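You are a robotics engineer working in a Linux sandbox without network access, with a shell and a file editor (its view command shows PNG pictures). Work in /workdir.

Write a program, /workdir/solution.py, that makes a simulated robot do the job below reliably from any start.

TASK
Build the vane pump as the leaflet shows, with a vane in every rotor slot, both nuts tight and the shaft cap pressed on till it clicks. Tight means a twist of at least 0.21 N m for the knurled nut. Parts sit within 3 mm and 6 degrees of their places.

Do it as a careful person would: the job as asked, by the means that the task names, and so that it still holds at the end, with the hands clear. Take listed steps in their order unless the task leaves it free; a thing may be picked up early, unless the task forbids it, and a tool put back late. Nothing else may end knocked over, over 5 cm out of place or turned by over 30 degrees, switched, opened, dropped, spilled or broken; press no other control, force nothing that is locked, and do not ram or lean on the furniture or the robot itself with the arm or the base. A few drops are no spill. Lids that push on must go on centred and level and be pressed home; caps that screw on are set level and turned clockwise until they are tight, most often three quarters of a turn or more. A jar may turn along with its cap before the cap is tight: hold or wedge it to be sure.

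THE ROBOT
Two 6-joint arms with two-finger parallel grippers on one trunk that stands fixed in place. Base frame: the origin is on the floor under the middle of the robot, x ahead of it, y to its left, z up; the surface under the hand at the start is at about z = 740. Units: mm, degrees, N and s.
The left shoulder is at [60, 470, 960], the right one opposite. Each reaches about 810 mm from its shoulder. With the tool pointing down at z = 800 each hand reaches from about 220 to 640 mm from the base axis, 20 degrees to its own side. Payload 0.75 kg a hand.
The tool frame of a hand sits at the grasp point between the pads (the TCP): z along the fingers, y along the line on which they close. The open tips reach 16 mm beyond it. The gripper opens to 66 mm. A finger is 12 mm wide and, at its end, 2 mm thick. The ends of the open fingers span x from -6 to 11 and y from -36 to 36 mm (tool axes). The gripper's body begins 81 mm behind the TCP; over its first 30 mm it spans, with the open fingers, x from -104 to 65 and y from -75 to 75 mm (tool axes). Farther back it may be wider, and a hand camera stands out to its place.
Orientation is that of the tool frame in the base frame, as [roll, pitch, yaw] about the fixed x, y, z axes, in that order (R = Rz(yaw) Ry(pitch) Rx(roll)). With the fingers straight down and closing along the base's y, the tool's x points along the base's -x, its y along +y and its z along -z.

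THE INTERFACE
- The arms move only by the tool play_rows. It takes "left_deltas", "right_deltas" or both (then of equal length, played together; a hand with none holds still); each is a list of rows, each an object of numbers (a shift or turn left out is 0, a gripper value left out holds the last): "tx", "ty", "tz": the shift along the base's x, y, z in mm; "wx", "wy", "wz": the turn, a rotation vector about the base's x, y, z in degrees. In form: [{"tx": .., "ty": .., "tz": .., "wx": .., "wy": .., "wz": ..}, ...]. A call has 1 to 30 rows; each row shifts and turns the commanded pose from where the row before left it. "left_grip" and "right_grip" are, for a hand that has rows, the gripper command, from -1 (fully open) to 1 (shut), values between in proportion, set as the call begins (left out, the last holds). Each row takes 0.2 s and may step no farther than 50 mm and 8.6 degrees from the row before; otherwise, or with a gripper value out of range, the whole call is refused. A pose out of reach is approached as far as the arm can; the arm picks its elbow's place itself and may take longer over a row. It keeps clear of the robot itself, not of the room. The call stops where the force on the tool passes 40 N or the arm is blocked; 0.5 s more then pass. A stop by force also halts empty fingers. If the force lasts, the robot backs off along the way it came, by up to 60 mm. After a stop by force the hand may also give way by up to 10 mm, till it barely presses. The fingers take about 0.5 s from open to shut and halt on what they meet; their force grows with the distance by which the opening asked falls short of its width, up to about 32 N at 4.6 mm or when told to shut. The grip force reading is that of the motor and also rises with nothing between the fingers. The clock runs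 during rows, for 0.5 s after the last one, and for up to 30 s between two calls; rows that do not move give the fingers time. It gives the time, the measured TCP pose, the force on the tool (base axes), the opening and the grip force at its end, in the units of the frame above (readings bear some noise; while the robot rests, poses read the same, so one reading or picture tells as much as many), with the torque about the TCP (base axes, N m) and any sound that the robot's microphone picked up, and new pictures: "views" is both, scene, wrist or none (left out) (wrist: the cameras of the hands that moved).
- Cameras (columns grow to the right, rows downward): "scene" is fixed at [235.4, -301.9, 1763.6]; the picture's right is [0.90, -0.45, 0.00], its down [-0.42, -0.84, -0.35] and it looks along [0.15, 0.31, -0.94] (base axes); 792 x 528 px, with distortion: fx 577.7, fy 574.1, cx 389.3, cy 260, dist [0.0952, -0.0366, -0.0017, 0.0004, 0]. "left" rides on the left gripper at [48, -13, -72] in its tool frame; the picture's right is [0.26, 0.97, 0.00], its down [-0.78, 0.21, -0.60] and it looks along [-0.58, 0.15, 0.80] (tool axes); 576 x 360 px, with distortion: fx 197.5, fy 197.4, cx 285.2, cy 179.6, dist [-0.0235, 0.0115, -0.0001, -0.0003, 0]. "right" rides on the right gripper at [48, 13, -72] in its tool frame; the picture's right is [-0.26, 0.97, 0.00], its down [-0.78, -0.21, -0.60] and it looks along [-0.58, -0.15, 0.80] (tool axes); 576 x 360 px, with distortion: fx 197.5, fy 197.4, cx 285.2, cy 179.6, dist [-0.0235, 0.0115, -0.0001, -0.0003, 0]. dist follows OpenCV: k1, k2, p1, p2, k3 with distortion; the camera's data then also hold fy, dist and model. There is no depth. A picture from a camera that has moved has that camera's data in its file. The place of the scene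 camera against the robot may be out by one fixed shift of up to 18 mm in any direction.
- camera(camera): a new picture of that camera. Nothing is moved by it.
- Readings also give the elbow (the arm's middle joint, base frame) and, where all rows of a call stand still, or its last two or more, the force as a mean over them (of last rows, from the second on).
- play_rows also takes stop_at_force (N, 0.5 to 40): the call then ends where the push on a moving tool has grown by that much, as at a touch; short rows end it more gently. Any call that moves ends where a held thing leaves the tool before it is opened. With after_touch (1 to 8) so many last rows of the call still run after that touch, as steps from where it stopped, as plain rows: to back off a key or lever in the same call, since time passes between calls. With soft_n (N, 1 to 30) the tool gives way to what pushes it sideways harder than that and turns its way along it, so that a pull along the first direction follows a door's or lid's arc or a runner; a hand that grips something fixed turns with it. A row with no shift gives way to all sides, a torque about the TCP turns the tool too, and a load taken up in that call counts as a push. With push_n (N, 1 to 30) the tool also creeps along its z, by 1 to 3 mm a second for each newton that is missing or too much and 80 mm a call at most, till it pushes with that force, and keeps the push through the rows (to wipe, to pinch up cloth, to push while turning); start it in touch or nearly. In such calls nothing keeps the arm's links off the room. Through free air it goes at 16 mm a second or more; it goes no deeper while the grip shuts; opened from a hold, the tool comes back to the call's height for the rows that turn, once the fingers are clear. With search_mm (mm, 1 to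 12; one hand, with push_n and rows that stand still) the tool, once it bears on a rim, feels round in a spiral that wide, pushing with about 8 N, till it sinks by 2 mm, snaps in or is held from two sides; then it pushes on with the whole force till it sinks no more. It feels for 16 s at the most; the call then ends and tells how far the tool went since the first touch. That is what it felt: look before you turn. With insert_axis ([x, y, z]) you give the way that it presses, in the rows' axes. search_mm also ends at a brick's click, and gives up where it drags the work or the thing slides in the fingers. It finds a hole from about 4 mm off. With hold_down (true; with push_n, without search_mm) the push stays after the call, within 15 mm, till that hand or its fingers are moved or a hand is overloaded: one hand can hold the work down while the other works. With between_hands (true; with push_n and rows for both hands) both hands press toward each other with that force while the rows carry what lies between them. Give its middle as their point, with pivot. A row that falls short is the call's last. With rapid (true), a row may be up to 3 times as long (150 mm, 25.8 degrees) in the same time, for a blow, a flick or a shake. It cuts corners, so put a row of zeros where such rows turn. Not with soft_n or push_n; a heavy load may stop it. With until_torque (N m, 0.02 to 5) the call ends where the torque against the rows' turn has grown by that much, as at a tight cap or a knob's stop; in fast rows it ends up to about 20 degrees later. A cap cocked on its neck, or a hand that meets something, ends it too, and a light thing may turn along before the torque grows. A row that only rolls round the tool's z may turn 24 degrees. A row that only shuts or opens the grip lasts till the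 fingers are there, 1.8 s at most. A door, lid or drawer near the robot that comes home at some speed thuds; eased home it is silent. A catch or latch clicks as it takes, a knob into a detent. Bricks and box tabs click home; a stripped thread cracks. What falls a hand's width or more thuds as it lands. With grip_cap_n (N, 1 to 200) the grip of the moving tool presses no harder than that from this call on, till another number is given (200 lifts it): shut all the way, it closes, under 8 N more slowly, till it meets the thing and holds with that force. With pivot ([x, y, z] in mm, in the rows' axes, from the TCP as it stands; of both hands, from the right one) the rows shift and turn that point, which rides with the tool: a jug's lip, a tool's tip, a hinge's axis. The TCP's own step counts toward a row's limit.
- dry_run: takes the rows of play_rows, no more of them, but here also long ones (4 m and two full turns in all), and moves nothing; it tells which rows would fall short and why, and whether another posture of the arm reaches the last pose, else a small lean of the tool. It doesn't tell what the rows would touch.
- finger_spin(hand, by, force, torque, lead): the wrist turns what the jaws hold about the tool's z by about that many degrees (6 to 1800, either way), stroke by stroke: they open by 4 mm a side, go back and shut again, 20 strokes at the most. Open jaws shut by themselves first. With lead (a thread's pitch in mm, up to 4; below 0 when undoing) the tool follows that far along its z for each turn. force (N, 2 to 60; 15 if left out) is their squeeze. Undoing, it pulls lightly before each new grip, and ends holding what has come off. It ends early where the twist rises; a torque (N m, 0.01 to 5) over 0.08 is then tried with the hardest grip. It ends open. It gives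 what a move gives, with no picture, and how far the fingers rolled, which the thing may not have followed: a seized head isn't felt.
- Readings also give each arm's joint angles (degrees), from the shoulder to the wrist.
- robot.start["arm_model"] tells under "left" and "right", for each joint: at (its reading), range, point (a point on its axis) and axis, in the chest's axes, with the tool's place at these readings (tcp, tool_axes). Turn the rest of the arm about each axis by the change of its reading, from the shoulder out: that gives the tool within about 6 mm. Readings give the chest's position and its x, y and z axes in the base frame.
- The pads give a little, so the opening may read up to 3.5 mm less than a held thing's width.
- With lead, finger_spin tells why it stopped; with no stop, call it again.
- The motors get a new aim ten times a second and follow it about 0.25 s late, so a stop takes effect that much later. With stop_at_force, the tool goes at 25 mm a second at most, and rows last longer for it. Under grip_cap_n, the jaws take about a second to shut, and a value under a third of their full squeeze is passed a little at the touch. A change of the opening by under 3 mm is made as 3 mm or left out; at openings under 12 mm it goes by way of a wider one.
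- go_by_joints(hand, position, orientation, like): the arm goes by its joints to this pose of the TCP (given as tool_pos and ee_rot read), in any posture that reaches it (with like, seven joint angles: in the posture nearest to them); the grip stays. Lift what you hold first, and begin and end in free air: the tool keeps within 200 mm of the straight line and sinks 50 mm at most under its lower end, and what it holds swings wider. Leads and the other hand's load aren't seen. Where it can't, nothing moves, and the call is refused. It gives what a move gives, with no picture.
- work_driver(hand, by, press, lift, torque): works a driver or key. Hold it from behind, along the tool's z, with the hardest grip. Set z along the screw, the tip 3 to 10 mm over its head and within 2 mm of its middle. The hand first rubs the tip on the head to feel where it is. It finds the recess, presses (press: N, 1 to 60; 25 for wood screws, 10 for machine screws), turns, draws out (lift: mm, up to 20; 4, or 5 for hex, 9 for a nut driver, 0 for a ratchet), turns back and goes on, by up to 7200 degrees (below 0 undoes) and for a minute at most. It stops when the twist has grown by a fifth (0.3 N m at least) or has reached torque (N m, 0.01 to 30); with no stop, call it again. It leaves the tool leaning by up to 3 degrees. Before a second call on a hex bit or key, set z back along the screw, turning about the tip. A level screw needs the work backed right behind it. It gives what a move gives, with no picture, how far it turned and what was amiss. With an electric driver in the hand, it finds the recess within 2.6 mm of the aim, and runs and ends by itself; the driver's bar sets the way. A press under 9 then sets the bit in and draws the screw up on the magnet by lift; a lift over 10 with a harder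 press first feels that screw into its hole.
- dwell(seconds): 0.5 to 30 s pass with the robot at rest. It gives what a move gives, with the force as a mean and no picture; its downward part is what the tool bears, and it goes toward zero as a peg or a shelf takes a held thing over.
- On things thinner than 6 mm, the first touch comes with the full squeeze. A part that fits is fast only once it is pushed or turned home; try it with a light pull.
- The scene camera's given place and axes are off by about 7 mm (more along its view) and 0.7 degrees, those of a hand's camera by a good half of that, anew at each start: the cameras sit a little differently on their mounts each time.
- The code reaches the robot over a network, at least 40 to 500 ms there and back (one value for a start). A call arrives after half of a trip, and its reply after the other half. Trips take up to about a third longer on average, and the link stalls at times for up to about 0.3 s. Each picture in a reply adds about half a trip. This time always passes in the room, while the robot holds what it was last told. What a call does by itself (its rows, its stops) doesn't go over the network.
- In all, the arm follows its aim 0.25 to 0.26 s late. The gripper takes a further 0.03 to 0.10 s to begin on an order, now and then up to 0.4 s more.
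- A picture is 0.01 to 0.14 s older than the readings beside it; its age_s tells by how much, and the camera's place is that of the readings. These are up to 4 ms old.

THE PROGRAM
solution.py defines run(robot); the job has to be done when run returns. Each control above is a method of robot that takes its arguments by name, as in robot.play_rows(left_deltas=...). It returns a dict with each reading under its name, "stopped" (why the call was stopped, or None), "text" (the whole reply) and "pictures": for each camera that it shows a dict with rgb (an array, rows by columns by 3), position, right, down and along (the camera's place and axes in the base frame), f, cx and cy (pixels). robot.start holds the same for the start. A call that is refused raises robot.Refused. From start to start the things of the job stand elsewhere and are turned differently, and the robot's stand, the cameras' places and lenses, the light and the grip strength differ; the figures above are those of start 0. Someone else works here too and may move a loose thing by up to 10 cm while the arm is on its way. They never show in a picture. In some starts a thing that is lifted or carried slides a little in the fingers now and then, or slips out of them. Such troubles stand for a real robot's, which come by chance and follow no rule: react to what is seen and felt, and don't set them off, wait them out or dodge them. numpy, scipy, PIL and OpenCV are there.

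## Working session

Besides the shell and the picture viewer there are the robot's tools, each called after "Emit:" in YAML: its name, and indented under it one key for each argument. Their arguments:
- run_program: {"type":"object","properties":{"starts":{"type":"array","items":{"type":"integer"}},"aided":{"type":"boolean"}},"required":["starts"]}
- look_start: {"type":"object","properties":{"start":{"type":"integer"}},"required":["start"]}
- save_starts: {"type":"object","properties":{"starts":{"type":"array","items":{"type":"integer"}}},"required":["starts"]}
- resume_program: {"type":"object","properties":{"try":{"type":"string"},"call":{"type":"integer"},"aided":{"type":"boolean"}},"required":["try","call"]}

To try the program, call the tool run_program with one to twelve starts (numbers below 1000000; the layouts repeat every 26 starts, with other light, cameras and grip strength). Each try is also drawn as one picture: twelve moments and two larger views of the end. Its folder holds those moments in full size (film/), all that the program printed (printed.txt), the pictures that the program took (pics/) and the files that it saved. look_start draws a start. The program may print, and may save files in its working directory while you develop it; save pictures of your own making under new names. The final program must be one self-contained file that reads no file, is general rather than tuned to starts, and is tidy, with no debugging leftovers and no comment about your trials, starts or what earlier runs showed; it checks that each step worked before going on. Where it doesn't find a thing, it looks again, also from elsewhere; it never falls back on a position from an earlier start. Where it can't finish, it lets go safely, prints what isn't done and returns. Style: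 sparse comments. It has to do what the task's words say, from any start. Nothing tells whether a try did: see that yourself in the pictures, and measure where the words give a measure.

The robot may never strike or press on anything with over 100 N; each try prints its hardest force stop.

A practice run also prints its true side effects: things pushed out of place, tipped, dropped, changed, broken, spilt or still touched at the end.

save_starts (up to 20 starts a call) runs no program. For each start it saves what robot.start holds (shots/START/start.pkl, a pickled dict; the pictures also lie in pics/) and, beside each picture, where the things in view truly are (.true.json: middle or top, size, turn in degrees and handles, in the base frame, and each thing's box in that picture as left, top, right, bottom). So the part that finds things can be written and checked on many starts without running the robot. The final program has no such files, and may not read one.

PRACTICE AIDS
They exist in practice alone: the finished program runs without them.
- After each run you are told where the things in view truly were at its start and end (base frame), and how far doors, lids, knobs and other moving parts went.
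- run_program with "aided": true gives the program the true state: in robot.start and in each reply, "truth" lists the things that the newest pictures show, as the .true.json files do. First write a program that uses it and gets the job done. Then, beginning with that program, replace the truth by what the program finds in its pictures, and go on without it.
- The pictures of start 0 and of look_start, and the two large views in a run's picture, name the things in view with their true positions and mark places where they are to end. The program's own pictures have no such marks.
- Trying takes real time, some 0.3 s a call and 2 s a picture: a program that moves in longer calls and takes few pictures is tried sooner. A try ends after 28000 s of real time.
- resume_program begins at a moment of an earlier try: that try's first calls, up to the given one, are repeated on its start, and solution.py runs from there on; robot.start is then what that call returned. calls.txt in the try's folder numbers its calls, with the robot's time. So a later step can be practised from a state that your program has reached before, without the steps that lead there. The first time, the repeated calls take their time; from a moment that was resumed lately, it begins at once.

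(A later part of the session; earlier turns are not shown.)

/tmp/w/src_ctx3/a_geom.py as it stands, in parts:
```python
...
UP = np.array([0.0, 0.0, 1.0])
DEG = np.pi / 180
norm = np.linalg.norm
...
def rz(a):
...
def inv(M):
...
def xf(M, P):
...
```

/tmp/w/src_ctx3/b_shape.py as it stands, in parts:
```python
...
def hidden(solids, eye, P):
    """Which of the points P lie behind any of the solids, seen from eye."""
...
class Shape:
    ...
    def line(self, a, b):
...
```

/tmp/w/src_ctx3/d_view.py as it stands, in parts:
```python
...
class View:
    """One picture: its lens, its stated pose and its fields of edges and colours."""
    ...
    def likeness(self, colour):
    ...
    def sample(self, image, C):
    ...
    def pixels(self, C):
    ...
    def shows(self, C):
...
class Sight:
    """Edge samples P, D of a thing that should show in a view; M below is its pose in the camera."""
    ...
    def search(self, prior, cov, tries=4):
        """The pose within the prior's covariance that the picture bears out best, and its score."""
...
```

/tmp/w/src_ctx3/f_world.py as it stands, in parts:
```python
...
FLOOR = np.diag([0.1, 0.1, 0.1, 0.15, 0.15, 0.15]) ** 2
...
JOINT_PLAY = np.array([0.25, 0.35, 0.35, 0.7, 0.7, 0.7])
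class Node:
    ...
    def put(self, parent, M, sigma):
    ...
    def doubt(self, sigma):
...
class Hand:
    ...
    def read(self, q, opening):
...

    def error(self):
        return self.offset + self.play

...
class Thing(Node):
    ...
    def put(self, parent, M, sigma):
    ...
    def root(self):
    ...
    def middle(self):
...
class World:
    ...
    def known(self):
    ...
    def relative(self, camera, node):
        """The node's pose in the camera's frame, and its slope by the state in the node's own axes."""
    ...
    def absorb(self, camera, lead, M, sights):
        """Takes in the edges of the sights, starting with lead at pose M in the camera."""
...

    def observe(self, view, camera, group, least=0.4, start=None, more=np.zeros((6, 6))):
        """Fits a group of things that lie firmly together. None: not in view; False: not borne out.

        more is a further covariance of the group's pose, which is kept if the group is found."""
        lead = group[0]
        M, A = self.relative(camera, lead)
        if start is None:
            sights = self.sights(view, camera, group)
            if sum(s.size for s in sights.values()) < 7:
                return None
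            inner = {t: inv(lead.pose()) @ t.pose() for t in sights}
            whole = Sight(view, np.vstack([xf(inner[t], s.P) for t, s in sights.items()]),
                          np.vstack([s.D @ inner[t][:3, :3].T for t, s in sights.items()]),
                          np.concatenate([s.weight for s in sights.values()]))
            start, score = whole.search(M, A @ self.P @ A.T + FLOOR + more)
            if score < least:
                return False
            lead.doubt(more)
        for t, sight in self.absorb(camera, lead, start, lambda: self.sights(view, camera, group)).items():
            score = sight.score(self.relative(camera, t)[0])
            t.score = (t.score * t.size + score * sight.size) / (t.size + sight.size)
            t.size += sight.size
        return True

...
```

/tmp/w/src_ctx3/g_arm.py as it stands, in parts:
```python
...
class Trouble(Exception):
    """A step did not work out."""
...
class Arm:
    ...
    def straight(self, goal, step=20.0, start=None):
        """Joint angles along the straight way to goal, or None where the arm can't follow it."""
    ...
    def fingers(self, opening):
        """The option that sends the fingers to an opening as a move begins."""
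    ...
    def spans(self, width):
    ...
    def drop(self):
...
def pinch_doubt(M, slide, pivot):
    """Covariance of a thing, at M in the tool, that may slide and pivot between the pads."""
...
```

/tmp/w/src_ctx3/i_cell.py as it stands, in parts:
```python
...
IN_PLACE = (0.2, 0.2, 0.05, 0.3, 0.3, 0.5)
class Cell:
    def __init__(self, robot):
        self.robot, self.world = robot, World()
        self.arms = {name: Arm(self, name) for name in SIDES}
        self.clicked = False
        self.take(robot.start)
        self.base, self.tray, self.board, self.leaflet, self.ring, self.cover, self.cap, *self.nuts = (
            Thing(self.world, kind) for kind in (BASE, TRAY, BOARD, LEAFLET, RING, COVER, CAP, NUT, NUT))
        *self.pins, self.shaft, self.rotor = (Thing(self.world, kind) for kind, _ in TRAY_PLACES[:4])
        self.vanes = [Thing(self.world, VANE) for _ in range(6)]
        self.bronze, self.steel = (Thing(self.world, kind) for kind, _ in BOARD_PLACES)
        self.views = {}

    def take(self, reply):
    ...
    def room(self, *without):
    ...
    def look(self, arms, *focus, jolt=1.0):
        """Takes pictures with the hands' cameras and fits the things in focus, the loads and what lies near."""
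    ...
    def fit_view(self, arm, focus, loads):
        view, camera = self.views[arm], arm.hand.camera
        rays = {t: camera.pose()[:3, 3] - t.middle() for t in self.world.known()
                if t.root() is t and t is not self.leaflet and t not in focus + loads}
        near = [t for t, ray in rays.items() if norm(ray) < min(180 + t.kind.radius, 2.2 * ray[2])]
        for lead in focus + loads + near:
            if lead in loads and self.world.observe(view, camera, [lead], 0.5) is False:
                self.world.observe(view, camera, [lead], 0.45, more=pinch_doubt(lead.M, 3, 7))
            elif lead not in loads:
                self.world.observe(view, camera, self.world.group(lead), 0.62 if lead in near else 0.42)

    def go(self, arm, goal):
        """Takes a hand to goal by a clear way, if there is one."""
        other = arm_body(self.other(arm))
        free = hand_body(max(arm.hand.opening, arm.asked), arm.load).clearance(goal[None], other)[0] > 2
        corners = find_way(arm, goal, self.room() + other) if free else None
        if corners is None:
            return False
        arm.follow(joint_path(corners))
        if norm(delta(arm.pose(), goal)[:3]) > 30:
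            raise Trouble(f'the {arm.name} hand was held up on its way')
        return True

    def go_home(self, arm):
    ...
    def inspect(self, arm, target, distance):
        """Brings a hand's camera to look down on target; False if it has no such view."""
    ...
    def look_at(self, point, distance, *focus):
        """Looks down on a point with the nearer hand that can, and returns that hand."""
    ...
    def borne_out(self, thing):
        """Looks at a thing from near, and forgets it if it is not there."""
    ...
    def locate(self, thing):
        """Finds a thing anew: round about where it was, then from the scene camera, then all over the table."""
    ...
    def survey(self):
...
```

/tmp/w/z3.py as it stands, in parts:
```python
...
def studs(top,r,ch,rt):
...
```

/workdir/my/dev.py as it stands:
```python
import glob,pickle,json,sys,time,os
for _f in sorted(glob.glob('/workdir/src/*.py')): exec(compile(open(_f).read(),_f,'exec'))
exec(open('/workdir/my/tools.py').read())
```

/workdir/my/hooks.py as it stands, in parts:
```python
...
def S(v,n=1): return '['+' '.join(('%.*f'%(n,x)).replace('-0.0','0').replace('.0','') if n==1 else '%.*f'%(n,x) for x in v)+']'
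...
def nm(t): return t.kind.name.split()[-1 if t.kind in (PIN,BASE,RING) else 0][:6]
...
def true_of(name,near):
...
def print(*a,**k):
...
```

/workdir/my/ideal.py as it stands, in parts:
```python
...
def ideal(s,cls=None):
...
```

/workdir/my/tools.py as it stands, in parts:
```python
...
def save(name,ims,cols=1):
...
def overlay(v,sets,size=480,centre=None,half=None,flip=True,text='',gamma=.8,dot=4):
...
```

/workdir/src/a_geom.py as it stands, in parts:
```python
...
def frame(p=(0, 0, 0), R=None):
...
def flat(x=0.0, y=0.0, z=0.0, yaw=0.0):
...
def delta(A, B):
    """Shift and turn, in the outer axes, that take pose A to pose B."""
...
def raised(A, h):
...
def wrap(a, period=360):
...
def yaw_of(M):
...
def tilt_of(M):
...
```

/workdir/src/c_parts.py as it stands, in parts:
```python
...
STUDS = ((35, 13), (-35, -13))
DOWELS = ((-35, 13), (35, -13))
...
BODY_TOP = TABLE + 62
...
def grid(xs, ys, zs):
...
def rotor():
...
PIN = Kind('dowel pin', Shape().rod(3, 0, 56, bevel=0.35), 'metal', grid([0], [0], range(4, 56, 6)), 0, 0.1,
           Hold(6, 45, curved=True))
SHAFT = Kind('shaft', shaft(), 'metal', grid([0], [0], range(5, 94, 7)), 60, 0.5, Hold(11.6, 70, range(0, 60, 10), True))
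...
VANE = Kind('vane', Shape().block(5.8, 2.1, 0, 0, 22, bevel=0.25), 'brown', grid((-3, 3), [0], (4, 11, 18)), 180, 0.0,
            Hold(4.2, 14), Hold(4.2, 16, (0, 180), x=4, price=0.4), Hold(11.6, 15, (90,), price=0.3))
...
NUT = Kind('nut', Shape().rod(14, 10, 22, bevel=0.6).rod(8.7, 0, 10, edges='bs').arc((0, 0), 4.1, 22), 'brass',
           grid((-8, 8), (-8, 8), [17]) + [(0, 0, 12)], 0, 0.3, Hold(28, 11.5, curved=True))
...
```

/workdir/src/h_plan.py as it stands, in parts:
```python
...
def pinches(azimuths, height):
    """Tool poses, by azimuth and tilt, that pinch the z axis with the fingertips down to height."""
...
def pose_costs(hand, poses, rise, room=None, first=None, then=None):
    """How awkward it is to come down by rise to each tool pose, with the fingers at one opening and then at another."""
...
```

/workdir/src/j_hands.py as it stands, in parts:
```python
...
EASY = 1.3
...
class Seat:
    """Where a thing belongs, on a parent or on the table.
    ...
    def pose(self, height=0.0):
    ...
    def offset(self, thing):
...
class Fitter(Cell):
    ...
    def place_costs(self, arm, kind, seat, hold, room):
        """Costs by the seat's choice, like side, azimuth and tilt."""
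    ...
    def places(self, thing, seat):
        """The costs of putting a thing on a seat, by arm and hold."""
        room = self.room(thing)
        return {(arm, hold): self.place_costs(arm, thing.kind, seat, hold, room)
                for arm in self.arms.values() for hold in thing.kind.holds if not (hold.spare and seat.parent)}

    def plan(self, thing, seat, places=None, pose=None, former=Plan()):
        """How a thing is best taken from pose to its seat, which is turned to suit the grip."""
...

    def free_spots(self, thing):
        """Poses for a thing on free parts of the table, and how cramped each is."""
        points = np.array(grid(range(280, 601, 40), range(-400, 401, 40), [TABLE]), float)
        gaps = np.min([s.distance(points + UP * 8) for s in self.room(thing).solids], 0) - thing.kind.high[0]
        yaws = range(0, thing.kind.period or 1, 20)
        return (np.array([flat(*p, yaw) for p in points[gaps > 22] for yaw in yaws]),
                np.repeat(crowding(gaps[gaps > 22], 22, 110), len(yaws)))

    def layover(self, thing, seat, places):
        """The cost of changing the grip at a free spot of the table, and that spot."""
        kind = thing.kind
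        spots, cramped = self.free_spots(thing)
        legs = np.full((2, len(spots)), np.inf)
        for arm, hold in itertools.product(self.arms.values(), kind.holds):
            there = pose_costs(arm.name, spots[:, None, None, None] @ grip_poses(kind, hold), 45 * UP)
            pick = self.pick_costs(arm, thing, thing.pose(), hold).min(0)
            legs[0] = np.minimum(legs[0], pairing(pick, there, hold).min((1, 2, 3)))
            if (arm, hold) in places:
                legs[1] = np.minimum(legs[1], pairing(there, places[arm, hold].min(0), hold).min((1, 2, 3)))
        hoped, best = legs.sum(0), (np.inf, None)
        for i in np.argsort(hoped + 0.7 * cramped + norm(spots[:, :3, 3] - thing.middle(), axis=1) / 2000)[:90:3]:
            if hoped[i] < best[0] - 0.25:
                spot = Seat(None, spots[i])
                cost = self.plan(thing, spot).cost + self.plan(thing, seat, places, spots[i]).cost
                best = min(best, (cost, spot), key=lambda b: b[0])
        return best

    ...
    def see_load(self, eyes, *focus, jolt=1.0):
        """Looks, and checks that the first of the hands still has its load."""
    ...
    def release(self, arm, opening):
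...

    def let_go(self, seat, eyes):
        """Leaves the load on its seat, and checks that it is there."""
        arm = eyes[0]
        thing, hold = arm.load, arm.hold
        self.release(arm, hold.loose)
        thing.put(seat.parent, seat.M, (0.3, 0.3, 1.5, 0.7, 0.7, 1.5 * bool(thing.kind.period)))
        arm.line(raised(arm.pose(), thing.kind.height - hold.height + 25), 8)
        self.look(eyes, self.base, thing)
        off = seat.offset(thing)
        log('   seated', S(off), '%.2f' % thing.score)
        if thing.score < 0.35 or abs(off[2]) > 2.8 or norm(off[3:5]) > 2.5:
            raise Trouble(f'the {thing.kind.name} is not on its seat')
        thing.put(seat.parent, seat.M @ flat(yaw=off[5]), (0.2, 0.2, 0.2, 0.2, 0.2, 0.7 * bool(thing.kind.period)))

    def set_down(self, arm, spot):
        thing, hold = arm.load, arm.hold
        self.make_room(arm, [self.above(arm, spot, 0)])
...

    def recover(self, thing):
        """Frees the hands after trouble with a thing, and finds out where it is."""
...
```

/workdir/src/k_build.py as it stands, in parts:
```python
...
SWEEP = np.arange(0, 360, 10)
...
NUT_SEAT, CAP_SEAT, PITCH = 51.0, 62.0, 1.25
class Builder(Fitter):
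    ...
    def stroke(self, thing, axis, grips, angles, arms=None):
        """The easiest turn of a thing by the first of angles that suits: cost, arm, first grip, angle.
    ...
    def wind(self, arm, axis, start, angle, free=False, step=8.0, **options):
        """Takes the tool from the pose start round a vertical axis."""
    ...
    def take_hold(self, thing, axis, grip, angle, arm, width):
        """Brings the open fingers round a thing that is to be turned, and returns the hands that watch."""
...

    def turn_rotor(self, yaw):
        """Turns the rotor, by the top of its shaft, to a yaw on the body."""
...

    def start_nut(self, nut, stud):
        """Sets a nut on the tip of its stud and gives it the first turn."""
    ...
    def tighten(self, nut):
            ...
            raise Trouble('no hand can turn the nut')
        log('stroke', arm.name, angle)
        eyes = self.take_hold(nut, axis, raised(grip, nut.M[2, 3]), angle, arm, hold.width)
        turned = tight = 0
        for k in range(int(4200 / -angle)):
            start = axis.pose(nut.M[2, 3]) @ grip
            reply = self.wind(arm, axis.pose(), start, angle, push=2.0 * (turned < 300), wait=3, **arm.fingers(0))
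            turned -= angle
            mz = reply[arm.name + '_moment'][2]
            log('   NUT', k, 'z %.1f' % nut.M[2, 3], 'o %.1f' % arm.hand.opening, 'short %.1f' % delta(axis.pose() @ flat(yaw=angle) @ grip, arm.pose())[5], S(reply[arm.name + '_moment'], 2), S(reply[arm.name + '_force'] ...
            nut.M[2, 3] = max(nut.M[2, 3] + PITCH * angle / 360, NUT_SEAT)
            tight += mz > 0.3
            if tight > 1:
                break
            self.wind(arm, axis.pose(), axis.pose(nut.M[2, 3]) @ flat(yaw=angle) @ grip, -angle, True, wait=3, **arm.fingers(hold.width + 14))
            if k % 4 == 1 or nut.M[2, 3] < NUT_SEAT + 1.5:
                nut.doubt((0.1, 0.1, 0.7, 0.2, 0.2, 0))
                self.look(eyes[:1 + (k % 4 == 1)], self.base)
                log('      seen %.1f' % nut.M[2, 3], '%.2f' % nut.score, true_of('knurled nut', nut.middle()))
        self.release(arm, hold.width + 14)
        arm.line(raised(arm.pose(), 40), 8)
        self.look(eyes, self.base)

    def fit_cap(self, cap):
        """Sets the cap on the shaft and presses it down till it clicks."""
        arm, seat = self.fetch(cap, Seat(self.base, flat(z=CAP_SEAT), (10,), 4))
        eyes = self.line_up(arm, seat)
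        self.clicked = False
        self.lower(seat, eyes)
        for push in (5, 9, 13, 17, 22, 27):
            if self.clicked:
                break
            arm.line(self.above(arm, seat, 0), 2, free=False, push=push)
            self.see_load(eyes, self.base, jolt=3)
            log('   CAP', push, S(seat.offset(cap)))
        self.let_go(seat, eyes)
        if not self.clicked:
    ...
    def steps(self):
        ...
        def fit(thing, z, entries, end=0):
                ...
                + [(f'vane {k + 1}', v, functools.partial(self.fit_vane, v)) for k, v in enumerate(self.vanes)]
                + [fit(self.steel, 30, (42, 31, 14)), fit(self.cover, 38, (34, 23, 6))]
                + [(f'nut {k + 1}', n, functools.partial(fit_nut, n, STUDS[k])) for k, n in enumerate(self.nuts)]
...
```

View /workdir/my/a.png

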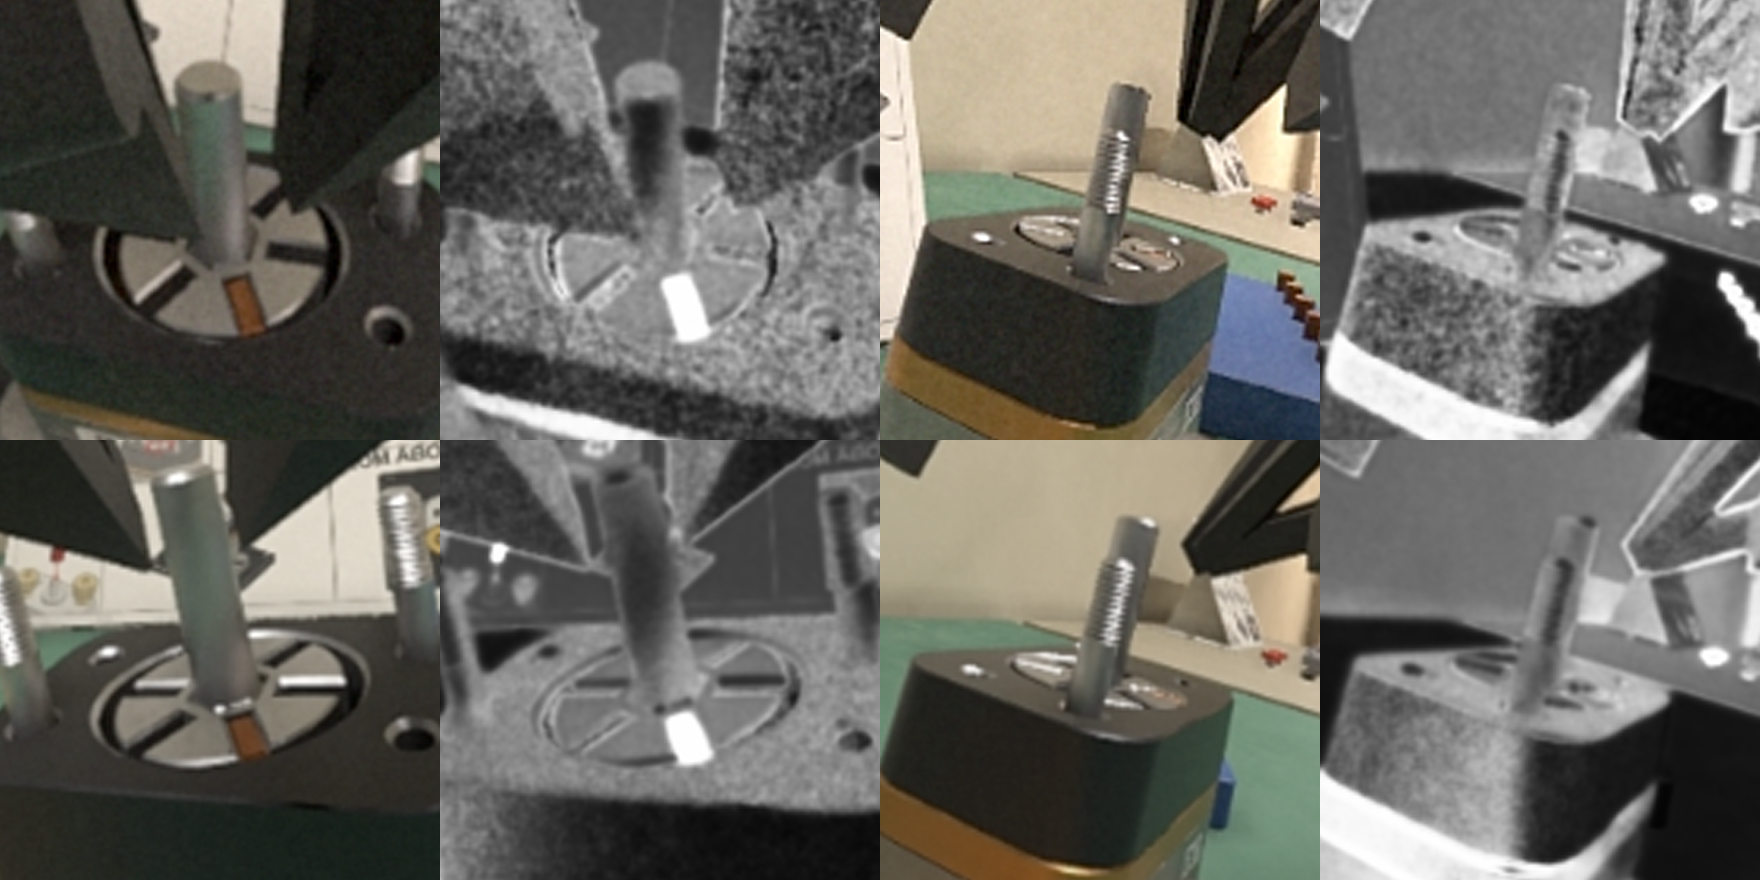

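```bash
cd /workdir; for d in runs/020_start0 runs/020_start12 runs/02[123]_*; do echo $d; grep -h "NUT\|seen \|stroke" $d/log.txt | cut -c1-110 | tail -22; done | head -120
```

```text
runs/020_start0
 535.7       seen 51.8 0.61 TRUE [493 -35 866] yaw 48 tilt 0
 540.0    NUT 18 z 51.8 o 27.4 short 0.4 [0.28 0.01 0.13] [-4 -6 0] TRUE [493 -35 866] yaw -48 tilt 0
 544.8       seen 51.7 0.58 TRUE [493 -35 866] yaw -48 tilt 0
 548.9    NUT 19 z 51.7 o 27.4 short 0.4 [0.31 0.03 0.10] [-10 -11 3] TRUE [493 -35 866] yaw -141 tilt 0
 553.7       seen 51.3 0.61 TRUE [493 -35 866] yaw -142 tilt 0
 557.7    NUT 20 z 51.3 o 27.1 short 0.5 [0.31 -0.05 0.10] [-6 -9 2] TRUE [493 -35 865] yaw 123 tilt 0
 562.5       seen 51.0 0.58 TRUE [493 -35 865] yaw 123 tilt 0
 566.8    NUT 21 z 51.0 o 27.4 short 0.4 [0.32 0.00 0.11] [-5 -6 0] TRUE [493 -35 865] yaw 25 tilt 0
 571.5       seen 50.7 0.63 TRUE [493 -35 865] yaw 25 tilt 0
 575.7    NUT 22 z 50.7 o 27.4 short 1.5 [0.19 -0.03 0.27] [-7 -9 1] TRUE [493 -35 865] yaw -42 tilt 0
 580.5       seen 50.5 0.58 TRUE [493 -35 865] yaw -42 tilt 0
 584.8    NUT 23 z 50.5 o 27.4 short 1.4 [0.11 0.09 0.18] [-5 -3 0] TRUE [493 -35 865] yaw -43 tilt 0
 589.5       seen 50.5 0.60 TRUE [493 -35 865] yaw -43 tilt 0
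 593.6    NUT 24 z 50.5 o 27.4 short 1.8 [0.24 0.01 0.29] [-7 -8 1] TRUE [493 -35 865] yaw -43 tilt 0
 598.4       seen 50.5 0.62 TRUE [493 -35 865] yaw -44 tilt 0
 602.5    NUT 25 z 50.5 o 27.4 short 1.7 [0.21 0.01 0.28] [-7 -9 1] TRUE [493 -35 865] yaw -44 tilt 0
 607.2       seen 50.4 0.66 TRUE [493 -35 865] yaw -44 tilt 0
 611.5    NUT 26 z 50.4 o 27.4 short 1.6 [0.22 0.04 0.31] [-7 -9 2] TRUE [493 -35 865] yaw -45 tilt 0
 616.3       seen 50.5 0.61 TRUE [493 -35 865] yaw -45 tilt 0
 620.4    NUT 27 z 50.5 o 27.6 short 1.9 [0.25 -0.01 0.29] [-7 -9 1] TRUE [493 -35 865] yaw -45 tilt 0
 625.3       seen 50.3 0.58 TRUE [493 -35 865] yaw -45 tilt 0
 629.5    NUT 28 z 50.3 o 27.6 short 2.2 [0.24 -0.02 0.33] [-7 -8 1] TRUE [493 -35 865] yaw -46 tilt 0
runs/020_start12
 766.7    NUT 2 z 57.2 o 27.4 short -0.4 [0.38 -0.19 0.06] [-11 -9 -3] TRUE [493 -135 870] yaw 131 tilt 0
 778.4    NUT 3 z 56.7 o 27.5 short -0.3 [0.21 -0.27 0.09] [-9 -10 -1] TRUE [493 -135 870] yaw -19 tilt 0
 789.4    NUT 4 z 56.2 o 27.4 short -0.2 [0.21 -0.25 0.05] [-7 -8 0] TRUE [493 -135 869] yaw -170 tilt 0
 800.3    NUT 5 z 55.7 o 27.5 short -0.1 [0.20 -0.23 0.07] [-9 -8 0] TRUE [493 -135 869] yaw 41 tilt 0
 806.8       seen 55.2 0.69 TRUE [493 -135 869] yaw 41 tilt 0
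 812.7    NUT 6 z 55.2 o 27.5 short -0.5 [0.33 -0.26 0.11] [-10 -11 -0] TRUE [493 -135 868] yaw -110 tilt 0
 823.9    NUT 7 z 54.7 o 27.5 short -0.2 [0.37 -0.26 0.08] [-11 -11 0] TRUE [493 -135 868] yaw 100 tilt 0
 834.8    NUT 8 z 54.2 o 27.5 short -0.1 [0.28 -0.33 0.11] [-9 -10 -2] TRUE [493 -135 867] yaw -50 tilt 0
 845.7    NUT 9 z 53.7 o 27.5 short -0.0 [0.29 -0.33 0.08] [-9 -9 -0] TRUE [493 -135 867] yaw 159 tilt 0
 852.2       seen 53.2 0.72 TRUE [493 -135 867] yaw 159 tilt 0
 858.3    NUT 10 z 53.2 o 27.5 short -0.1 [0.29 -0.25 0.10] [-8 -8 -2] TRUE [493 -135 866] yaw 9 tilt 0
 869.3    NUT 11 z 52.7 o 27.5 short -0.1 [0.30 -0.15 0.06] [-8 -8 -1] TRUE [493 -135 866] yaw -141 tilt 0
 875.8       seen 52.4 0.74 TRUE [493 -135 866] yaw -142 tilt 0
 881.6    NUT 12 z 52.4 o 27.5 short -0.2 [0.29 -0.15 0.08] [-8 -9 -2] TRUE [493 -135 865] yaw 68 tilt 0
 888.5       seen 52.0 0.74 TRUE [493 -135 865] yaw 68 tilt 0
 894.3    NUT 13 z 52.0 o 27.4 short 1.6 [0.28 -0.12 0.25] [-11 -9 -0] TRUE [493 -135 865] yaw -21 tilt 0
 900.8       seen 51.6 0.72 TRUE [493 -135 865] yaw -21 tilt 0
 906.8    NUT 14 z 51.6 o 27.5 short 2.0 [0.24 -0.13 0.29] [-10 -9 -2] TRUE [493 -135 865] yaw -22 tilt 0
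 913.3       seen 51.6 0.75 TRUE [493 -135 865] yaw -22 tilt 0
 919.3    NUT 15 z 51.6 o 27.5 short 2.1 [0.12 -0.13 0.36] [-9 -11 0] TRUE [493 -135 865] yaw -23 tilt 0
 925.8       seen 51.7 0.74 TRUE [493 -135 865] yaw -23 tilt 0
 931.6    NUT 16 z 51.7 o 27.5 short 1.9 [0.19 -0.09 0.35] [-10 -9 -1] TRUE [493 -135 865] yaw -24 tilt 0
runs/021_start6
runs/022_start12
 992.4    stroke -60 True {} went -58 | stop None M [0.17 -0.10 0.27] F [-7 -7 0] g 33.0 o 27.5 TRUE [493 -135
1007.1    stroke -60 True {'until_torque': 0.1} went -60 | stop None M [0.14 0.15 0.03] F [-25 -19 9] g 32.9 o
1018.1    stroke -60 True {'until_torque': 0.15} went -10 | stop stopped in row 5 (right hand): the torque gre
1030.4    stroke -60 True {'until_torque': 0.2} went -46 | stop stopped in row 15 (right hand): the held thing
1044.6    stroke -60 True {'until_torque': 0.25} went -60 | stop None M [0.19 -0.07 0.05] F [-9 -8 0] g 26.1 o
1057.6    stroke -60 True {'until_torque': 0.3} went -60 | stop None M [-0.01 0.16 -0.01] F [-3 -3 1] g 26.4 o
1070.6    stroke -60 True {'until_torque': 0.4} went -60 | stop None M [0.15 -0.07 0.06] F [-10 -9 2] g 22.6 o
1085.4    stroke -60 False {'until_torque': 0.1} went -60 | stop None M [0.15 -0.13 0.03] F [-9 -9 -1] g 0.0 o
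1114.8 ['fingers rolled: 0.0', 'strokes: 2', 'stopped: the twist at the wrist rose to the torque asked for']
1134.8 ['fingers rolled: 11.0', 'strokes: 2', 'stopped: the twist at the wrist rose to the torque asked for']
1150.5 ['fingers rolled: 40.0', 'strokes: 1']
1172.7 STOPPED finger_spin it turns too hard, or the strokes slip, at about 0.45 N m
1172.7 TEXT stopped: it turns too hard, or the strokes slip, at about 0.45 N m
1173.7 ['fingers rolled: -10.0', 'strokes: 2', 'stopped: it turns too hard, or the strokes slip, at about 0.45
1174.8    spin -40 {'force': 40} | stop it turns too hard, or the strokes slip, at about 0.45 N m M [0.13 -0.1
1196.7 ['fingers rolled: 0.0', 'strokes: 2', 'stopped: the twist at the wrist rose to the torque asked for']
1217.7 ['fingers rolled: 0.0', 'strokes: 2', 'stopped: the twist at the wrist rose to the torque asked for']
1236.1 ['fingers rolled: 0.0', 'strokes: 2', 'stopped: the twist at the wrist rose to the torque asked for']
1253.2 ['fingers rolled: 0.0', 'strokes: 2', 'stopped: the twist at the wrist rose to the torque asked for']
1274.4 ['fingers rolled: 12.0', 'strokes: 2', 'stopped: the twist at the wrist rose to the torque asked for']
1296.9 ['fingers rolled: 7.0', 'strokes: 2', 'stopped: the twist at the wrist rose to the torque asked for']
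1322.6 ['fingers rolled: 60.0', 'strokes: 2', 'stopped: the grip shut on nothing']
runs/023_start0
```

```bash
cd /workdir; python - <<'E'
def sub(p,a,b,n=1):
    s=open(p).read();assert s.count(a)>=1,(p,a);open(p,'w').write(s.replace(a,b,n))
def between(p,a,b,new):
    s=open(p).read();i=s.index(a);j=s.index(b,i) if b else len(s);open(p,'w').write(s[:i]+new+s[j:])

# --- estimator: a second try with more doubt, put where it belongs
between('src/f_world.py',"    def observe(self, view, camera, group","        for t, sight in self.absorb(camera, lead, start",'''    def observe(self, view, camera, group, least=0.4, start=None):
        """Fits a group of things that lie firmly together. None: not in view; False: not borne out."""
        lead = group[0]
        M, A = self.relative(camera, lead)
        if start is None:
            sights = self.sights(view, camera, group)
            if sum(s.size for s in sights.values()) < 7:
                return None
            inner = {t: inv(lead.pose()) @ t.pose() for t in sights}
            whole = Sight(view, np.vstack([xf(inner[t], s.P) for t, s in sights.items()]),
                          np.vstack([s.D @ inner[t][:3, :3].T for t, s in sights.items()]),
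                          np.concatenate([s.weight for s in sights.values()]))
            start, score = whole.search(M, A @ self.P @ A.T + FLOOR)
            if score < least:
                return False
''')
sub('src/f_world.py','''    def error(self):
        return self.offset''','''    def loosen(self):
        self.world.P[self.play_index, self.play_index] += np.diag(1.5 * JOINT_PLAY) ** 2

    def error(self):
        return self.offset''')
between('src/i_cell.py',"        for lead in focus + loads + near:","    def go(self",'''        for lead in sorted(dict.fromkeys(focus + loads), key=lambda t: t.parent is not arm.hand):
            group, before = self.world.group(lead) if lead not in loads else [lead], self.world.P.copy()
            if self.world.observe(view, camera, group, 0.5 if lead in loads else 0.42) is False:
                # A load that its own camera has just seen cannot have shifted in the fingers: the hand is off.
                if lead in loads and lead.size < 25:
                    lead.doubt(pinch_doubt(lead.M, 3, 7))
                else:
                    (lead.parent if lead in loads else arm.hand).loosen()
                if not self.world.observe(view, camera, group, 0.45 if lead in loads else 0.55):
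                    self.world.P[:] = before
        for lead in near:
            self.world.observe(view, camera, self.world.group(lead), 0.62)

''')

between('src/k_build.py',"    def turn_rotor(self, yaw):","    def start_nut(",'''    def rotor_yaw(self):
        return wrap(yaw_of(self.rotor.M), 60)

    def turn_rotor(self, yaw):
        """Turns the rotor, by the top of its shaft, to a yaw within the play that both have."""
        axis, width, way = Seat(self.base, flat()), SHAFT.holds[0].width, np.sign(yaw - self.rotor_yaw())
        _, arm, grip, angle = self.stroke(self.shaft, axis.pose(), pinches(SWEEP, 60), [20 * way])
        if not arm:
            raise Trouble('no hand can turn the shaft')
        eyes = self.take_hold(self.shaft, axis, grip, angle, arm, width)
        arm.grip(0, 4)
        for _ in range(5 * arm.spans(width)):
            self.wind(arm, axis.pose(), arm.pose(), np.clip(yaw - self.rotor_yaw() + 2 * way, -7, 7))
            self.rotor.doubt((0.1, 0.1, 0, 0, 0, 4))
            self.look(eyes, self.base)
            log('   rotor %.1f' % self.rotor_yaw(), '%.2f' % self.rotor.score, true_of('slotted rotor', self.rotor.middle()))
            if (yaw - self.rotor_yaw()) * way < 1.5:
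                self.wind(arm, axis.pose(), arm.pose(), -2.5 * way)
                break
        self.release(arm, width + 12)
        arm.line(raised(arm.pose(), 30), 8)

    def slot(self, k, yaw=0.0):
        """The seat of a vane, which may enter leaning so that the fingers miss the shaft and the studs."""
        R = rz(60 * k + yaw)
        roomy = abs(wrap(yaw_of(self.rotor.M) + 60 * k, 180)) < 30
        ways = [(abs(side) / 15 + out / 35 + abs(spin) / 15 + 0.3 * (end > 13), R @ (side, out, spin), end)
                for side, out, spin in grid((0, 6, -6), (0, 7, 14, 21)[:3 + roomy], (0, 4, -4))
                for end in (13, 17.5) if end > 13 or not side and out < 8 * roomy + 1]
        return Seat(self.rotor, frame(R @ (16.6 if roomy else 16.1, 0, 0), R), (22,), 13, R @ (0.25, 0, 0), ways=ways)

    def share_slots(self):
        """Gives each vane the slot that it is most easily taken to."""
        costs = np.zeros((6, 6))
        for k in range(6):
            places = self.places(self.vanes[0], self.slot(k))
            costs[:, k] = [min(self.plan(vane, self.slot(k), places).cost, 4) for vane in self.vanes]
        log(costs.round(1))
        self.slots = dict(zip(self.vanes, linear_sum_assignment(costs)[1]))

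    def handiest_yaw(self, vane):
        """The rotor's yaw at which the vane's slot is easiest to get at; None if the present one will do."""
        @functools.cache
        def cost(yaw):
            seat = self.slot(self.slots[vane], 0 if yaw is None else yaw - self.rotor_yaw())
            return min(c.min() + hold.price for (_, hold), c in self.places(vane, seat).items()) + 0.6 * (yaw is not None)

        return min((None, 0, 7, -7), key=cost) if cost(None) > 2 else None

    def fit_vane(self, vane):
        if not self.slots:
            self.share_slots()
        yaw = self.handiest_yaw(vane)
        if yaw is not None:
            self.turn_rotor(yaw)
        self.fit(vane, self.slot(self.slots[vane]))

    def centre_rotor(self):
        for _ in range(2):
            self.rotor.doubt((0.1, 0.1, 0, 0, 0, 2))
            self.look_at(self.rotor.middle(), 120, self.base)
            log('   rotor %.1f' % self.rotor_yaw(), true_of('slotted rotor', self.rotor.middle()))
            if abs(self.rotor_yaw()) < 3.5:
                return
            self.turn_rotor(0)

''')
between('src/k_build.py',"        log('stroke', arm.name, angle)","    def fit_cap(",'''        log('stroke', arm.name, angle)
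        eyes = self.take_hold(nut, axis, raised(grip, nut.M[2, 3]), angle, arm, hold.width)
        efforts, slipped = [0.5] * 3, 0
        for k in range(int(5000 / -angle)):
            start = axis.pose(nut.M[2, 3]) @ grip
            reply = self.wind(arm, axis.pose(), start, angle, push=2.0 * (k * -angle < 300), wait=3, **arm.fingers(0))
            if not arm.spans(hold.width):
                raise Trouble('the fingers have lost the nut')
            # A tight nut lets the fingers slip: the wrist then bears more twist and trails its aim.
            short = delta(axis.pose() @ flat(yaw=angle) @ grip, arm.pose())[5]
            efforts.append(short / 1.6 + reply[arm.name + '_moment'][2] / 0.2)
            nut.M[2, 3] = max(nut.M[2, 3] + PITCH * angle / 360, NUT_SEAT)
            if efforts[-1] > np.percentile(efforts, 35) + 0.8 and nut.M[2, 3] < NUT_SEAT + 2:
                slipped -= angle
            log('   NUT', k, 'z %.1f' % nut.M[2, 3], 'o %.1f' % arm.hand.opening, 'short %.1f' % short, 'effort %.1f' % efforts[-1], slipped, S(reply[arm.name + '_moment'], 2), S(reply[arm.name + '_force'], 0), true_of('knurled nut', nut.middle()))
            if slipped > 700:
                break
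            self.wind(arm, axis.pose(), axis.pose(nut.M[2, 3]) @ flat(yaw=angle) @ grip, -angle, True, wait=3,
                      **arm.fingers(hold.width + 14))
            if k % 4 == 1:
                nut.doubt((0.1, 0.1, 0.9, 0.2, 0.2, 0))
                self.look(eyes, self.base)
                log('      seen %.1f' % nut.M[2, 3], '%.2f' % nut.score, true_of('knurled nut', nut.middle()))
        self.release(arm, hold.width + 14)
        arm.line(raised(arm.pose(), 40), 8)
        nut.doubt((0.1, 0.1, 0.9, 0.2, 0.2, 0))
        self.look(eyes, self.base)
        if slipped <= 700 or nut.score < 0.35 or nut.M[2, 3] > NUT_SEAT + 2:
            raise Trouble('the nut is not tight')

''')
between('src/k_build.py',"                + [fit(self.steel, 30",None,'''                + [('the rotor, squared up', self.rotor, self.centre_rotor)]
                + [fit(self.steel, 30, (42, 31, 14)), fit(self.cover, 38, (34, 23, 6))]
                + [(f'nut {k + 1}', n, functools.partial(fit_nut, n, STUDS[k])) for k, n in enumerate(self.nuts)]
                + [('the cap', self.cap, functools.partial(self.fit_cap, self.cap))])

    def do(self, name, thing, step):
        for attempt in range(6):
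            try:
                if attempt:
                    self.recover(thing)
                return step()
            except Lost:
                raise
            except (Trouble, self.robot.Refused) as trouble:
                print(f'{name}: {trouble}')
        raise Trouble(f'{name} could not be fitted')

    def withdraw(self):
        for arm in self.arms.values():
            try:
                self.free_hand(arm)
                self.go_home(arm)
            except (Trouble, self.robot.Refused) as trouble:
                print(trouble)


def run(robot):
    builder = Builder(robot)
    steps = builder.steps()
    try:
        builder.survey()
        while steps:
            builder.do(*steps[0])
            steps.pop(0)
    except (Trouble, robot.Refused) as trouble:
        print(trouble)
    builder.withdraw()
    print('Not done: ' + ', '.join(name for name, _, _ in steps) if steps else 'The pump is built.')
''')

between('src/j_hands.py',"    def let_go(self, seat, eyes):","    def set_down(",'''    def flush(self, vane, eyes):
        """Whether a steep view has a vane's colour in its slot and none round about; None without such a view."""
        points = xf(vane.pose(), grid((-3, 0, 3), [0], [22.4]) + grid((-3, 1, 5), (-5.5, 5.5), [22.4]) + grid((-9, 11.5), [0], [22.4]))
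        for arm in eyes:
            view, camera = self.views[arm], arm.hand.camera
            C, ray = xf(inv(camera.pose()), points), camera.pose()[:3, 3] - points[1]
            screens = [s for owner, solids in self.world.screens(camera).items() if owner is not vane for s in solids]
            shown = view.shows(C) & ~hidden(screens, np.zeros(3), C)
            if ray[2] > 0.5 * norm(ray) and norm(ray) < 200 and shown[:3].sum() > 1 and shown[3:].sum() > 4:
                brown = view.sample(view.likeness('brown'), C) > 0.8
                log('   flush', arm.name, shown * 1, brown * 1)
                return brown[:3][shown[:3]].mean() > 0.6 and (brown & shown)[3:].sum() < 2
        return None

    def on_seat(self, thing, seat, eyes):
        if thing.kind is not VANE:
            off = seat.offset(thing)
            return thing.score > 0.35 and abs(off[2]) < 2.8 and norm(off[3:5]) < 2.5
        thing.M = seat.M
        for arm in [None] + eyes[::-1]:
            if arm and self.inspect(arm, thing.middle() + 11 * UP, 125):
                self.look([arm], self.base)
            if self.flush(thing, [arm] if arm else eyes):
                return True
        return False

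    def let_go(self, seat, eyes):
        """Leaves the load on its seat, and checks that it is there."""
        arm = eyes[0]
        thing, hold, seat = arm.load, arm.hold, dataclasses.replace(seat, lean=(0, 0, 0))
        self.release(arm, hold.loose)
        thing.put(seat.parent, seat.M, (0.3, 0.3, 1.5, 0.7, 0.7, 1.5 * bool(thing.kind.period)))
        arm.line(raised(arm.pose(), thing.kind.height - hold.height + 25), 8)
        self.look(eyes, self.base, thing)
        log('   seated', S(seat.offset(thing)), '%.2f' % thing.score, true_of(thing.kind.name, thing.middle()))
        if not self.on_seat(thing, seat, eyes):
            raise Trouble(f'the {thing.kind.name} is not on its seat')
        thing.put(seat.parent, seat.M @ flat(yaw=seat.offset(thing)[5]), (0.2, 0.2, 0.2, 0.2, 0.2, 0.7 * bool(thing.kind.period)))

''')
between('src/j_hands.py',"    def recover(self, thing):",None,'''    def free_hand(self, arm):
        """Takes a hand out of the work and sets down what it still holds."""
        thing = arm.load
        if thing and not arm.spans(arm.hold.width):
            thing.put(None, thing.pose(), np.zeros(6))
            thing.known = False
            arm.drop()
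        if not arm.load and arm.asked < arm.hand.opening:
            self.release(arm, arm.hand.opening + 8)
        foot = min(thing.pose()[2, 3], arm.pose()[2, 3] - 20) if arm.load else arm.pose()[2, 3] - 16
        rise = min(BODY_TOP + 85 - foot, 85)
        if rise > 0 and norm((arm.pose() - self.base.pose())[:2, 3]) < 70 and arm.straight(raised(arm.pose(), rise)) is not None:
            arm.line(raised(arm.pose(), rise), 5, free=False)
        if arm.load:
            self.shunned[thing, arm, arm.hold] += 0.7
            spots, cramped = self.free_spots(thing, 360)
            cost = cramped + pose_costs(arm.name, spots @ inv(thing.M), 45 * UP, self.room(), arm.hold.width, arm.hold.wide)
            self.set_down(arm, Seat(None, spots[cost.argmin()]))

    def recover(self, thing):
        """Frees the hands after trouble with a thing, and finds out where it is."""
        for arm in self.arms.values():
            self.free_hand(arm)
        if not thing.known or thing.root() is not self.base or not self.borne_out(thing):
            self.locate(thing)


''')
sub('src/j_hands.py','''    def free_spots(self, thing):''','''    def free_spots(self, thing, period):''')
sub('src/j_hands.py','''yaws = range(0, thing.kind.period or 1, 20)''','''yaws = range(0, period or 1, 20)''')
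sub('src/j_hands.py','''self.free_spots(thing)
        legs''','''self.free_spots(thing, kind.period)
        legs''')
sub('src/j_hands.py','''        return {(arm, hold): self.place_costs(arm, thing.kind, seat, hold, room)
''','''        return {(arm, hold): self.place_costs(arm, thing.kind, seat, hold, room) + self.shunned[thing, arm, hold]
''')
sub('src/j_hands.py','''            self.see_load(eyes, self.base, jolt=3)
            off = seat.offset(thing)
            log(''','''            if seat.parent is self.rotor:
                self.rotor.doubt((0.05, 0.05, 0, 0, 0, 1))
            self.see_load(eyes, self.base, jolt=3)
            off = seat.offset(thing)
            log(''')
sub('src/i_cell.py','''        self.views = {}
''','''        self.views, self.shunned = {}, collections.Counter()
''')
E
cat > /tmp/w/pl.py <<'E'
exec(open('/tmp/w/z.py').read());exec(open('/workdir/my/ideal.py').read())
def log(*a): pass
def desc(p,t): return '%s%s t%d %s e%d'%(p.arm.name[0],t.kind.holds.index(p.hold),round(np.arcsin(-p.grip[2,0])/DEG),S(np.array(p.seat.lean)@p.seat.M[:3,:3],0) if np.any(p.seat.lean) else '',p.seat.end) if p.arm else ''
VA='v' in sys.argv
for s in [int(a) for a in sys.argv[1:] if a!='v']:
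  c=ideal(s,Builder);o='%2d %s '%(s,S(c.base.M[:2,3],0));B=c.base;t0=time.time();v=''
  for t,seat in ((c.pins[0],Seat(B,flat(*DOWELS[0],-12),(12,),6)),(c.pins[1],Seat(B,flat(*DOWELS[1],-12),(12,),6)),(c.bronze,Seat(B,flat(),(61.5,44))),(c.shaft,Seat(B,flat(z=-22),(30,22),4)),(c.rotor,Seat(B,flat(z=8),(64,22))),(c.ring,Seat(B,flat(z=8),(53.5,36,22))),*[(v,None) for v in c.vanes],(c.steel,Seat(B,flat(z=30),(42,31.5,14))),(c.cover,Seat(B,flat(z=38),(34,23.5,6))),*[(n,Seat(B,flat(*st,59),(2,),-1)) for n,st in zip(c.nuts,STUDS) if n.known],(c.cap,Seat(B,flat(z=62),(10,),4))):
    if not t.known: continue
    if seat is None:
        if not VA: t.known=False;continue
        if not c.slots: c.share_slots()
        y=c.handiest_yaw(t)
        if y is not None: c.rotor.M=flat(z=8,yaw=y);v+='Y%d '%y
        seat=c.slot(c.slots[t])
    pl=c.places(t,seat);p=c.plan(t,seat,pl);d=np.inf
    if p.cost>EASY:
        if t.kind not in (PIN,SHAFT): d,spot=c.layover(t,seat,pl)
        if t.kind is not VANE: o+='%s %.1f (%.1f) | '%(nm(t)[:2],p.cost,d)
    if t.kind is VANE:
        if d+1<p.cost: p=c.plan(t,seat,pl,spot.M);v+='R%.1f/'%(d-p.cost)
        v+='%d:%.1f %s | '%(wrap(60*c.slots[t]-90),p.cost,desc(p,t))
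    t.put(seat.parent,seat.M,IN_PLACE)
  print(o,'%.0fs'%(time.time()-t0),'\n     '*VA,v,flush=True)
E
cd /tmp/w; (python pl.py v 4 17 > a.txt 2>&1; python pl.py 0 1 3 5 6 8 9 10 11 12 13 >> a.txt 2>&1) & python pl.py v 2 14 > b.txt 2>&1; python pl.py 7 15 16 18 19 20 21 22 23 24 25 >> b.txt 2>&1; wait; cat a.txt b.txt
```

```text
 4 [528 -58] br inf (1.4) | st 3.3 (2.5) | co 2.1 (0.3) |  58s 
      R0.0/30:1.5 l2 t45 [0 14 -0] e17 | 150:1.0 r0 t50 [0 0 4] e13 | -30:1.8 r2 t25 [-0 14 -0] e17 | -150:0.1 r0 t20  e13 | Y-7 R0.1/90:3.8 l1 t55 [-0 7 0] e17 | -90:1.0 r0 t20 [-6 -0 -0] e17 | 
17 [529 -1]  35s 
      150:1.3 r2 t35 [0 -14 -0] e17 | Y7 -30:1.4 r2 t40 [-0 14 -0] e17 | -90:1.9 r2 t30 [6 14 -0] e17 | -150:0.2 r0 t25  e13 | R0.1/90:1.9 l1 t15 [-6 7 -0] e17 | R0.1/30:1.3 l2 t35 [0 14 -0] e17 | 
 0 [481 0]  5s  
 1 [476 96]  6s  
 3 [481 -9] co inf (1.5) |  7s  
 5 [479 102]  9s  
 6 [480 100]  7s  
 8 [479 85]  6s  
 9 [476 1]  7s  
10 [481 -105] br 2.4 (1.1) | ri 1.8 (0.4) | st 1.6 (1.2) |  28s  
11 [478 103]  9s  
12 [478 -103] br 2.0 (1.2) | st 2.1 (2.1) |  21s  
13 [481 49] ri inf (inf) |  3s  
 2 [530 50]  38s 
      150:1.3 r2 t35 [0 -14 -0] e17 | -90:1.7 r2 t30 [-0 14 -0] e17 | -150:0.3 r0 t35  e13 | R0.1/90:1.6 l0 t15 [0 -0 4] e17 | R0.1/30:1.3 l2 t35 [0 14 -0] e17 | Y7 -30:2.1 r2 t55 [-0 14 4] e17 | 
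14 [530 100] pi inf (inf) | ro 3.0 (0.1) |  45s 
      R0.0/-90:1.6 l2 t30 [-0 -14 -0] e17 | -150:0.6 r0 t50  e13 | R0.1/150:0.1 l0 t20  e13 | R0.0/90:1.1 l0 t15 [0 -0 4] e17 | R0.1/-30:1.8 l1 t30 [-0 -14 0] e17 | R0.0/30:1.3 l2 t35 [0 14 -0] e17 | 
 7 [530 -50] br 2.6 (1.5) | ri 2.1 (0.7) | st 1.8 (1.5) |  26s  
15 [476 -7]  7s  
16 [479 49]  7s  
18 [477 -56]  8s  
19 [480 -55]  6s  
20 [476 -110] ri 1.5 (0.3) | st 1.8 (1.1) | co 2.1 (0.1) |  19s  
21 [530 0] ri 1.4 (1.6) |  4s  
22 [482 94]  6s  
23 [481 1] nu inf (inf) |  7s  
24 [481 -11]  8s  
25 [483 -56] ri 1.9 (0.9) |  6s  
```

```bash
cd /tmp/w; cat > q3.py <<'E'
exec(open('/tmp/w/z.py').read());exec(open('/workdir/my/ideal.py').read())
ims=[]
for s,names in ((13,['ring']),(23,['nut0','nut1']),(14,['pin'])):
    c=ideal(s,Builder);st=pickle.load(open(f'/workdir/shots/{s}/start.pkl','rb'));v=View(st['pictures']['scene'])
    for t in c.world.known():
        if t.root() is t: print(s,t.kind.name,S(t.M[:3,3],0),round(yaw_of(t.M)),round(tilt_of(t.M)),end=' | ')
    print()
    t={'ring':c.ring,'nut0':c.nuts[0],'pin':c.pins[0]}[names[0]]
    ims.append(overlay(v,[],size=600,centre=v.pixels(xf(inv(v.pose),t.middle())),half=110,flip=False))
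save('/workdir/my/a.png',ims,3)
E
rm -f /workdir/my/a.png; python q3.py; grep -n "look\|PRINT" /workdir/runs/020_start13/log.txt | tail -8 | cut -c1-140
```

```text
13 pump body [481 49 802] -91 0 | 13 tray [599 -226 740] -95 0 | 13 board [485 351 740] -76 0 | 13 cam ring [566 87 749] 51 12 | 13 cover [407 453 752] 20 15 | 13 nut [491 -51 741] 120 0 | 13 nut [377 -294 740] 90 0 | 
23 pump body [481 1 802] -91 0 | 23 tray [425 -228 740] -80 0 | 23 board [566 298 740] -88 0 | 23 cam ring [497 427 750] -78 12 | 23 cover [342 180 740] 13 0 | 23 nut [615 -4 740] -49 0 | 23 nut [606 -98 740] 114 0 | 
14 pump body [530 100 802] -90 0 | 14 tray [595 -272 740] -87 0 | 14 board [561 304 740] -86 0 | 14 cam ring [492 431 750] 62 12 | 14 cover [648 441 750] -100 12 | 14 nut [417 53 740] 59 0 | 14 nut [469 -274 740] -148 0 | 
84: 128.8 look 29 l[0.3 0.2 -0.2] 
86: 131.1 look 30 l[-0.3 -0.1 -0.3] ring:0.72/185
88: 133.3 look 31 l[-0.1 -0.1 -0.2] ring:0.72/183
90: 133.3 PRINT the cam ring: no hand can take the cam ring to its place
92: 135.6 look 32 l[-0.1 -0.3 0] 
94: 137.9 look 33 l[0 0.1 -0.2] ring:0.72/182
96: 140.1 look 34 l[0 -0.1 0.2] ring:0.72/185
98: 140.1 PRINT the cam ring: no hand can take the cam ring to its place
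```

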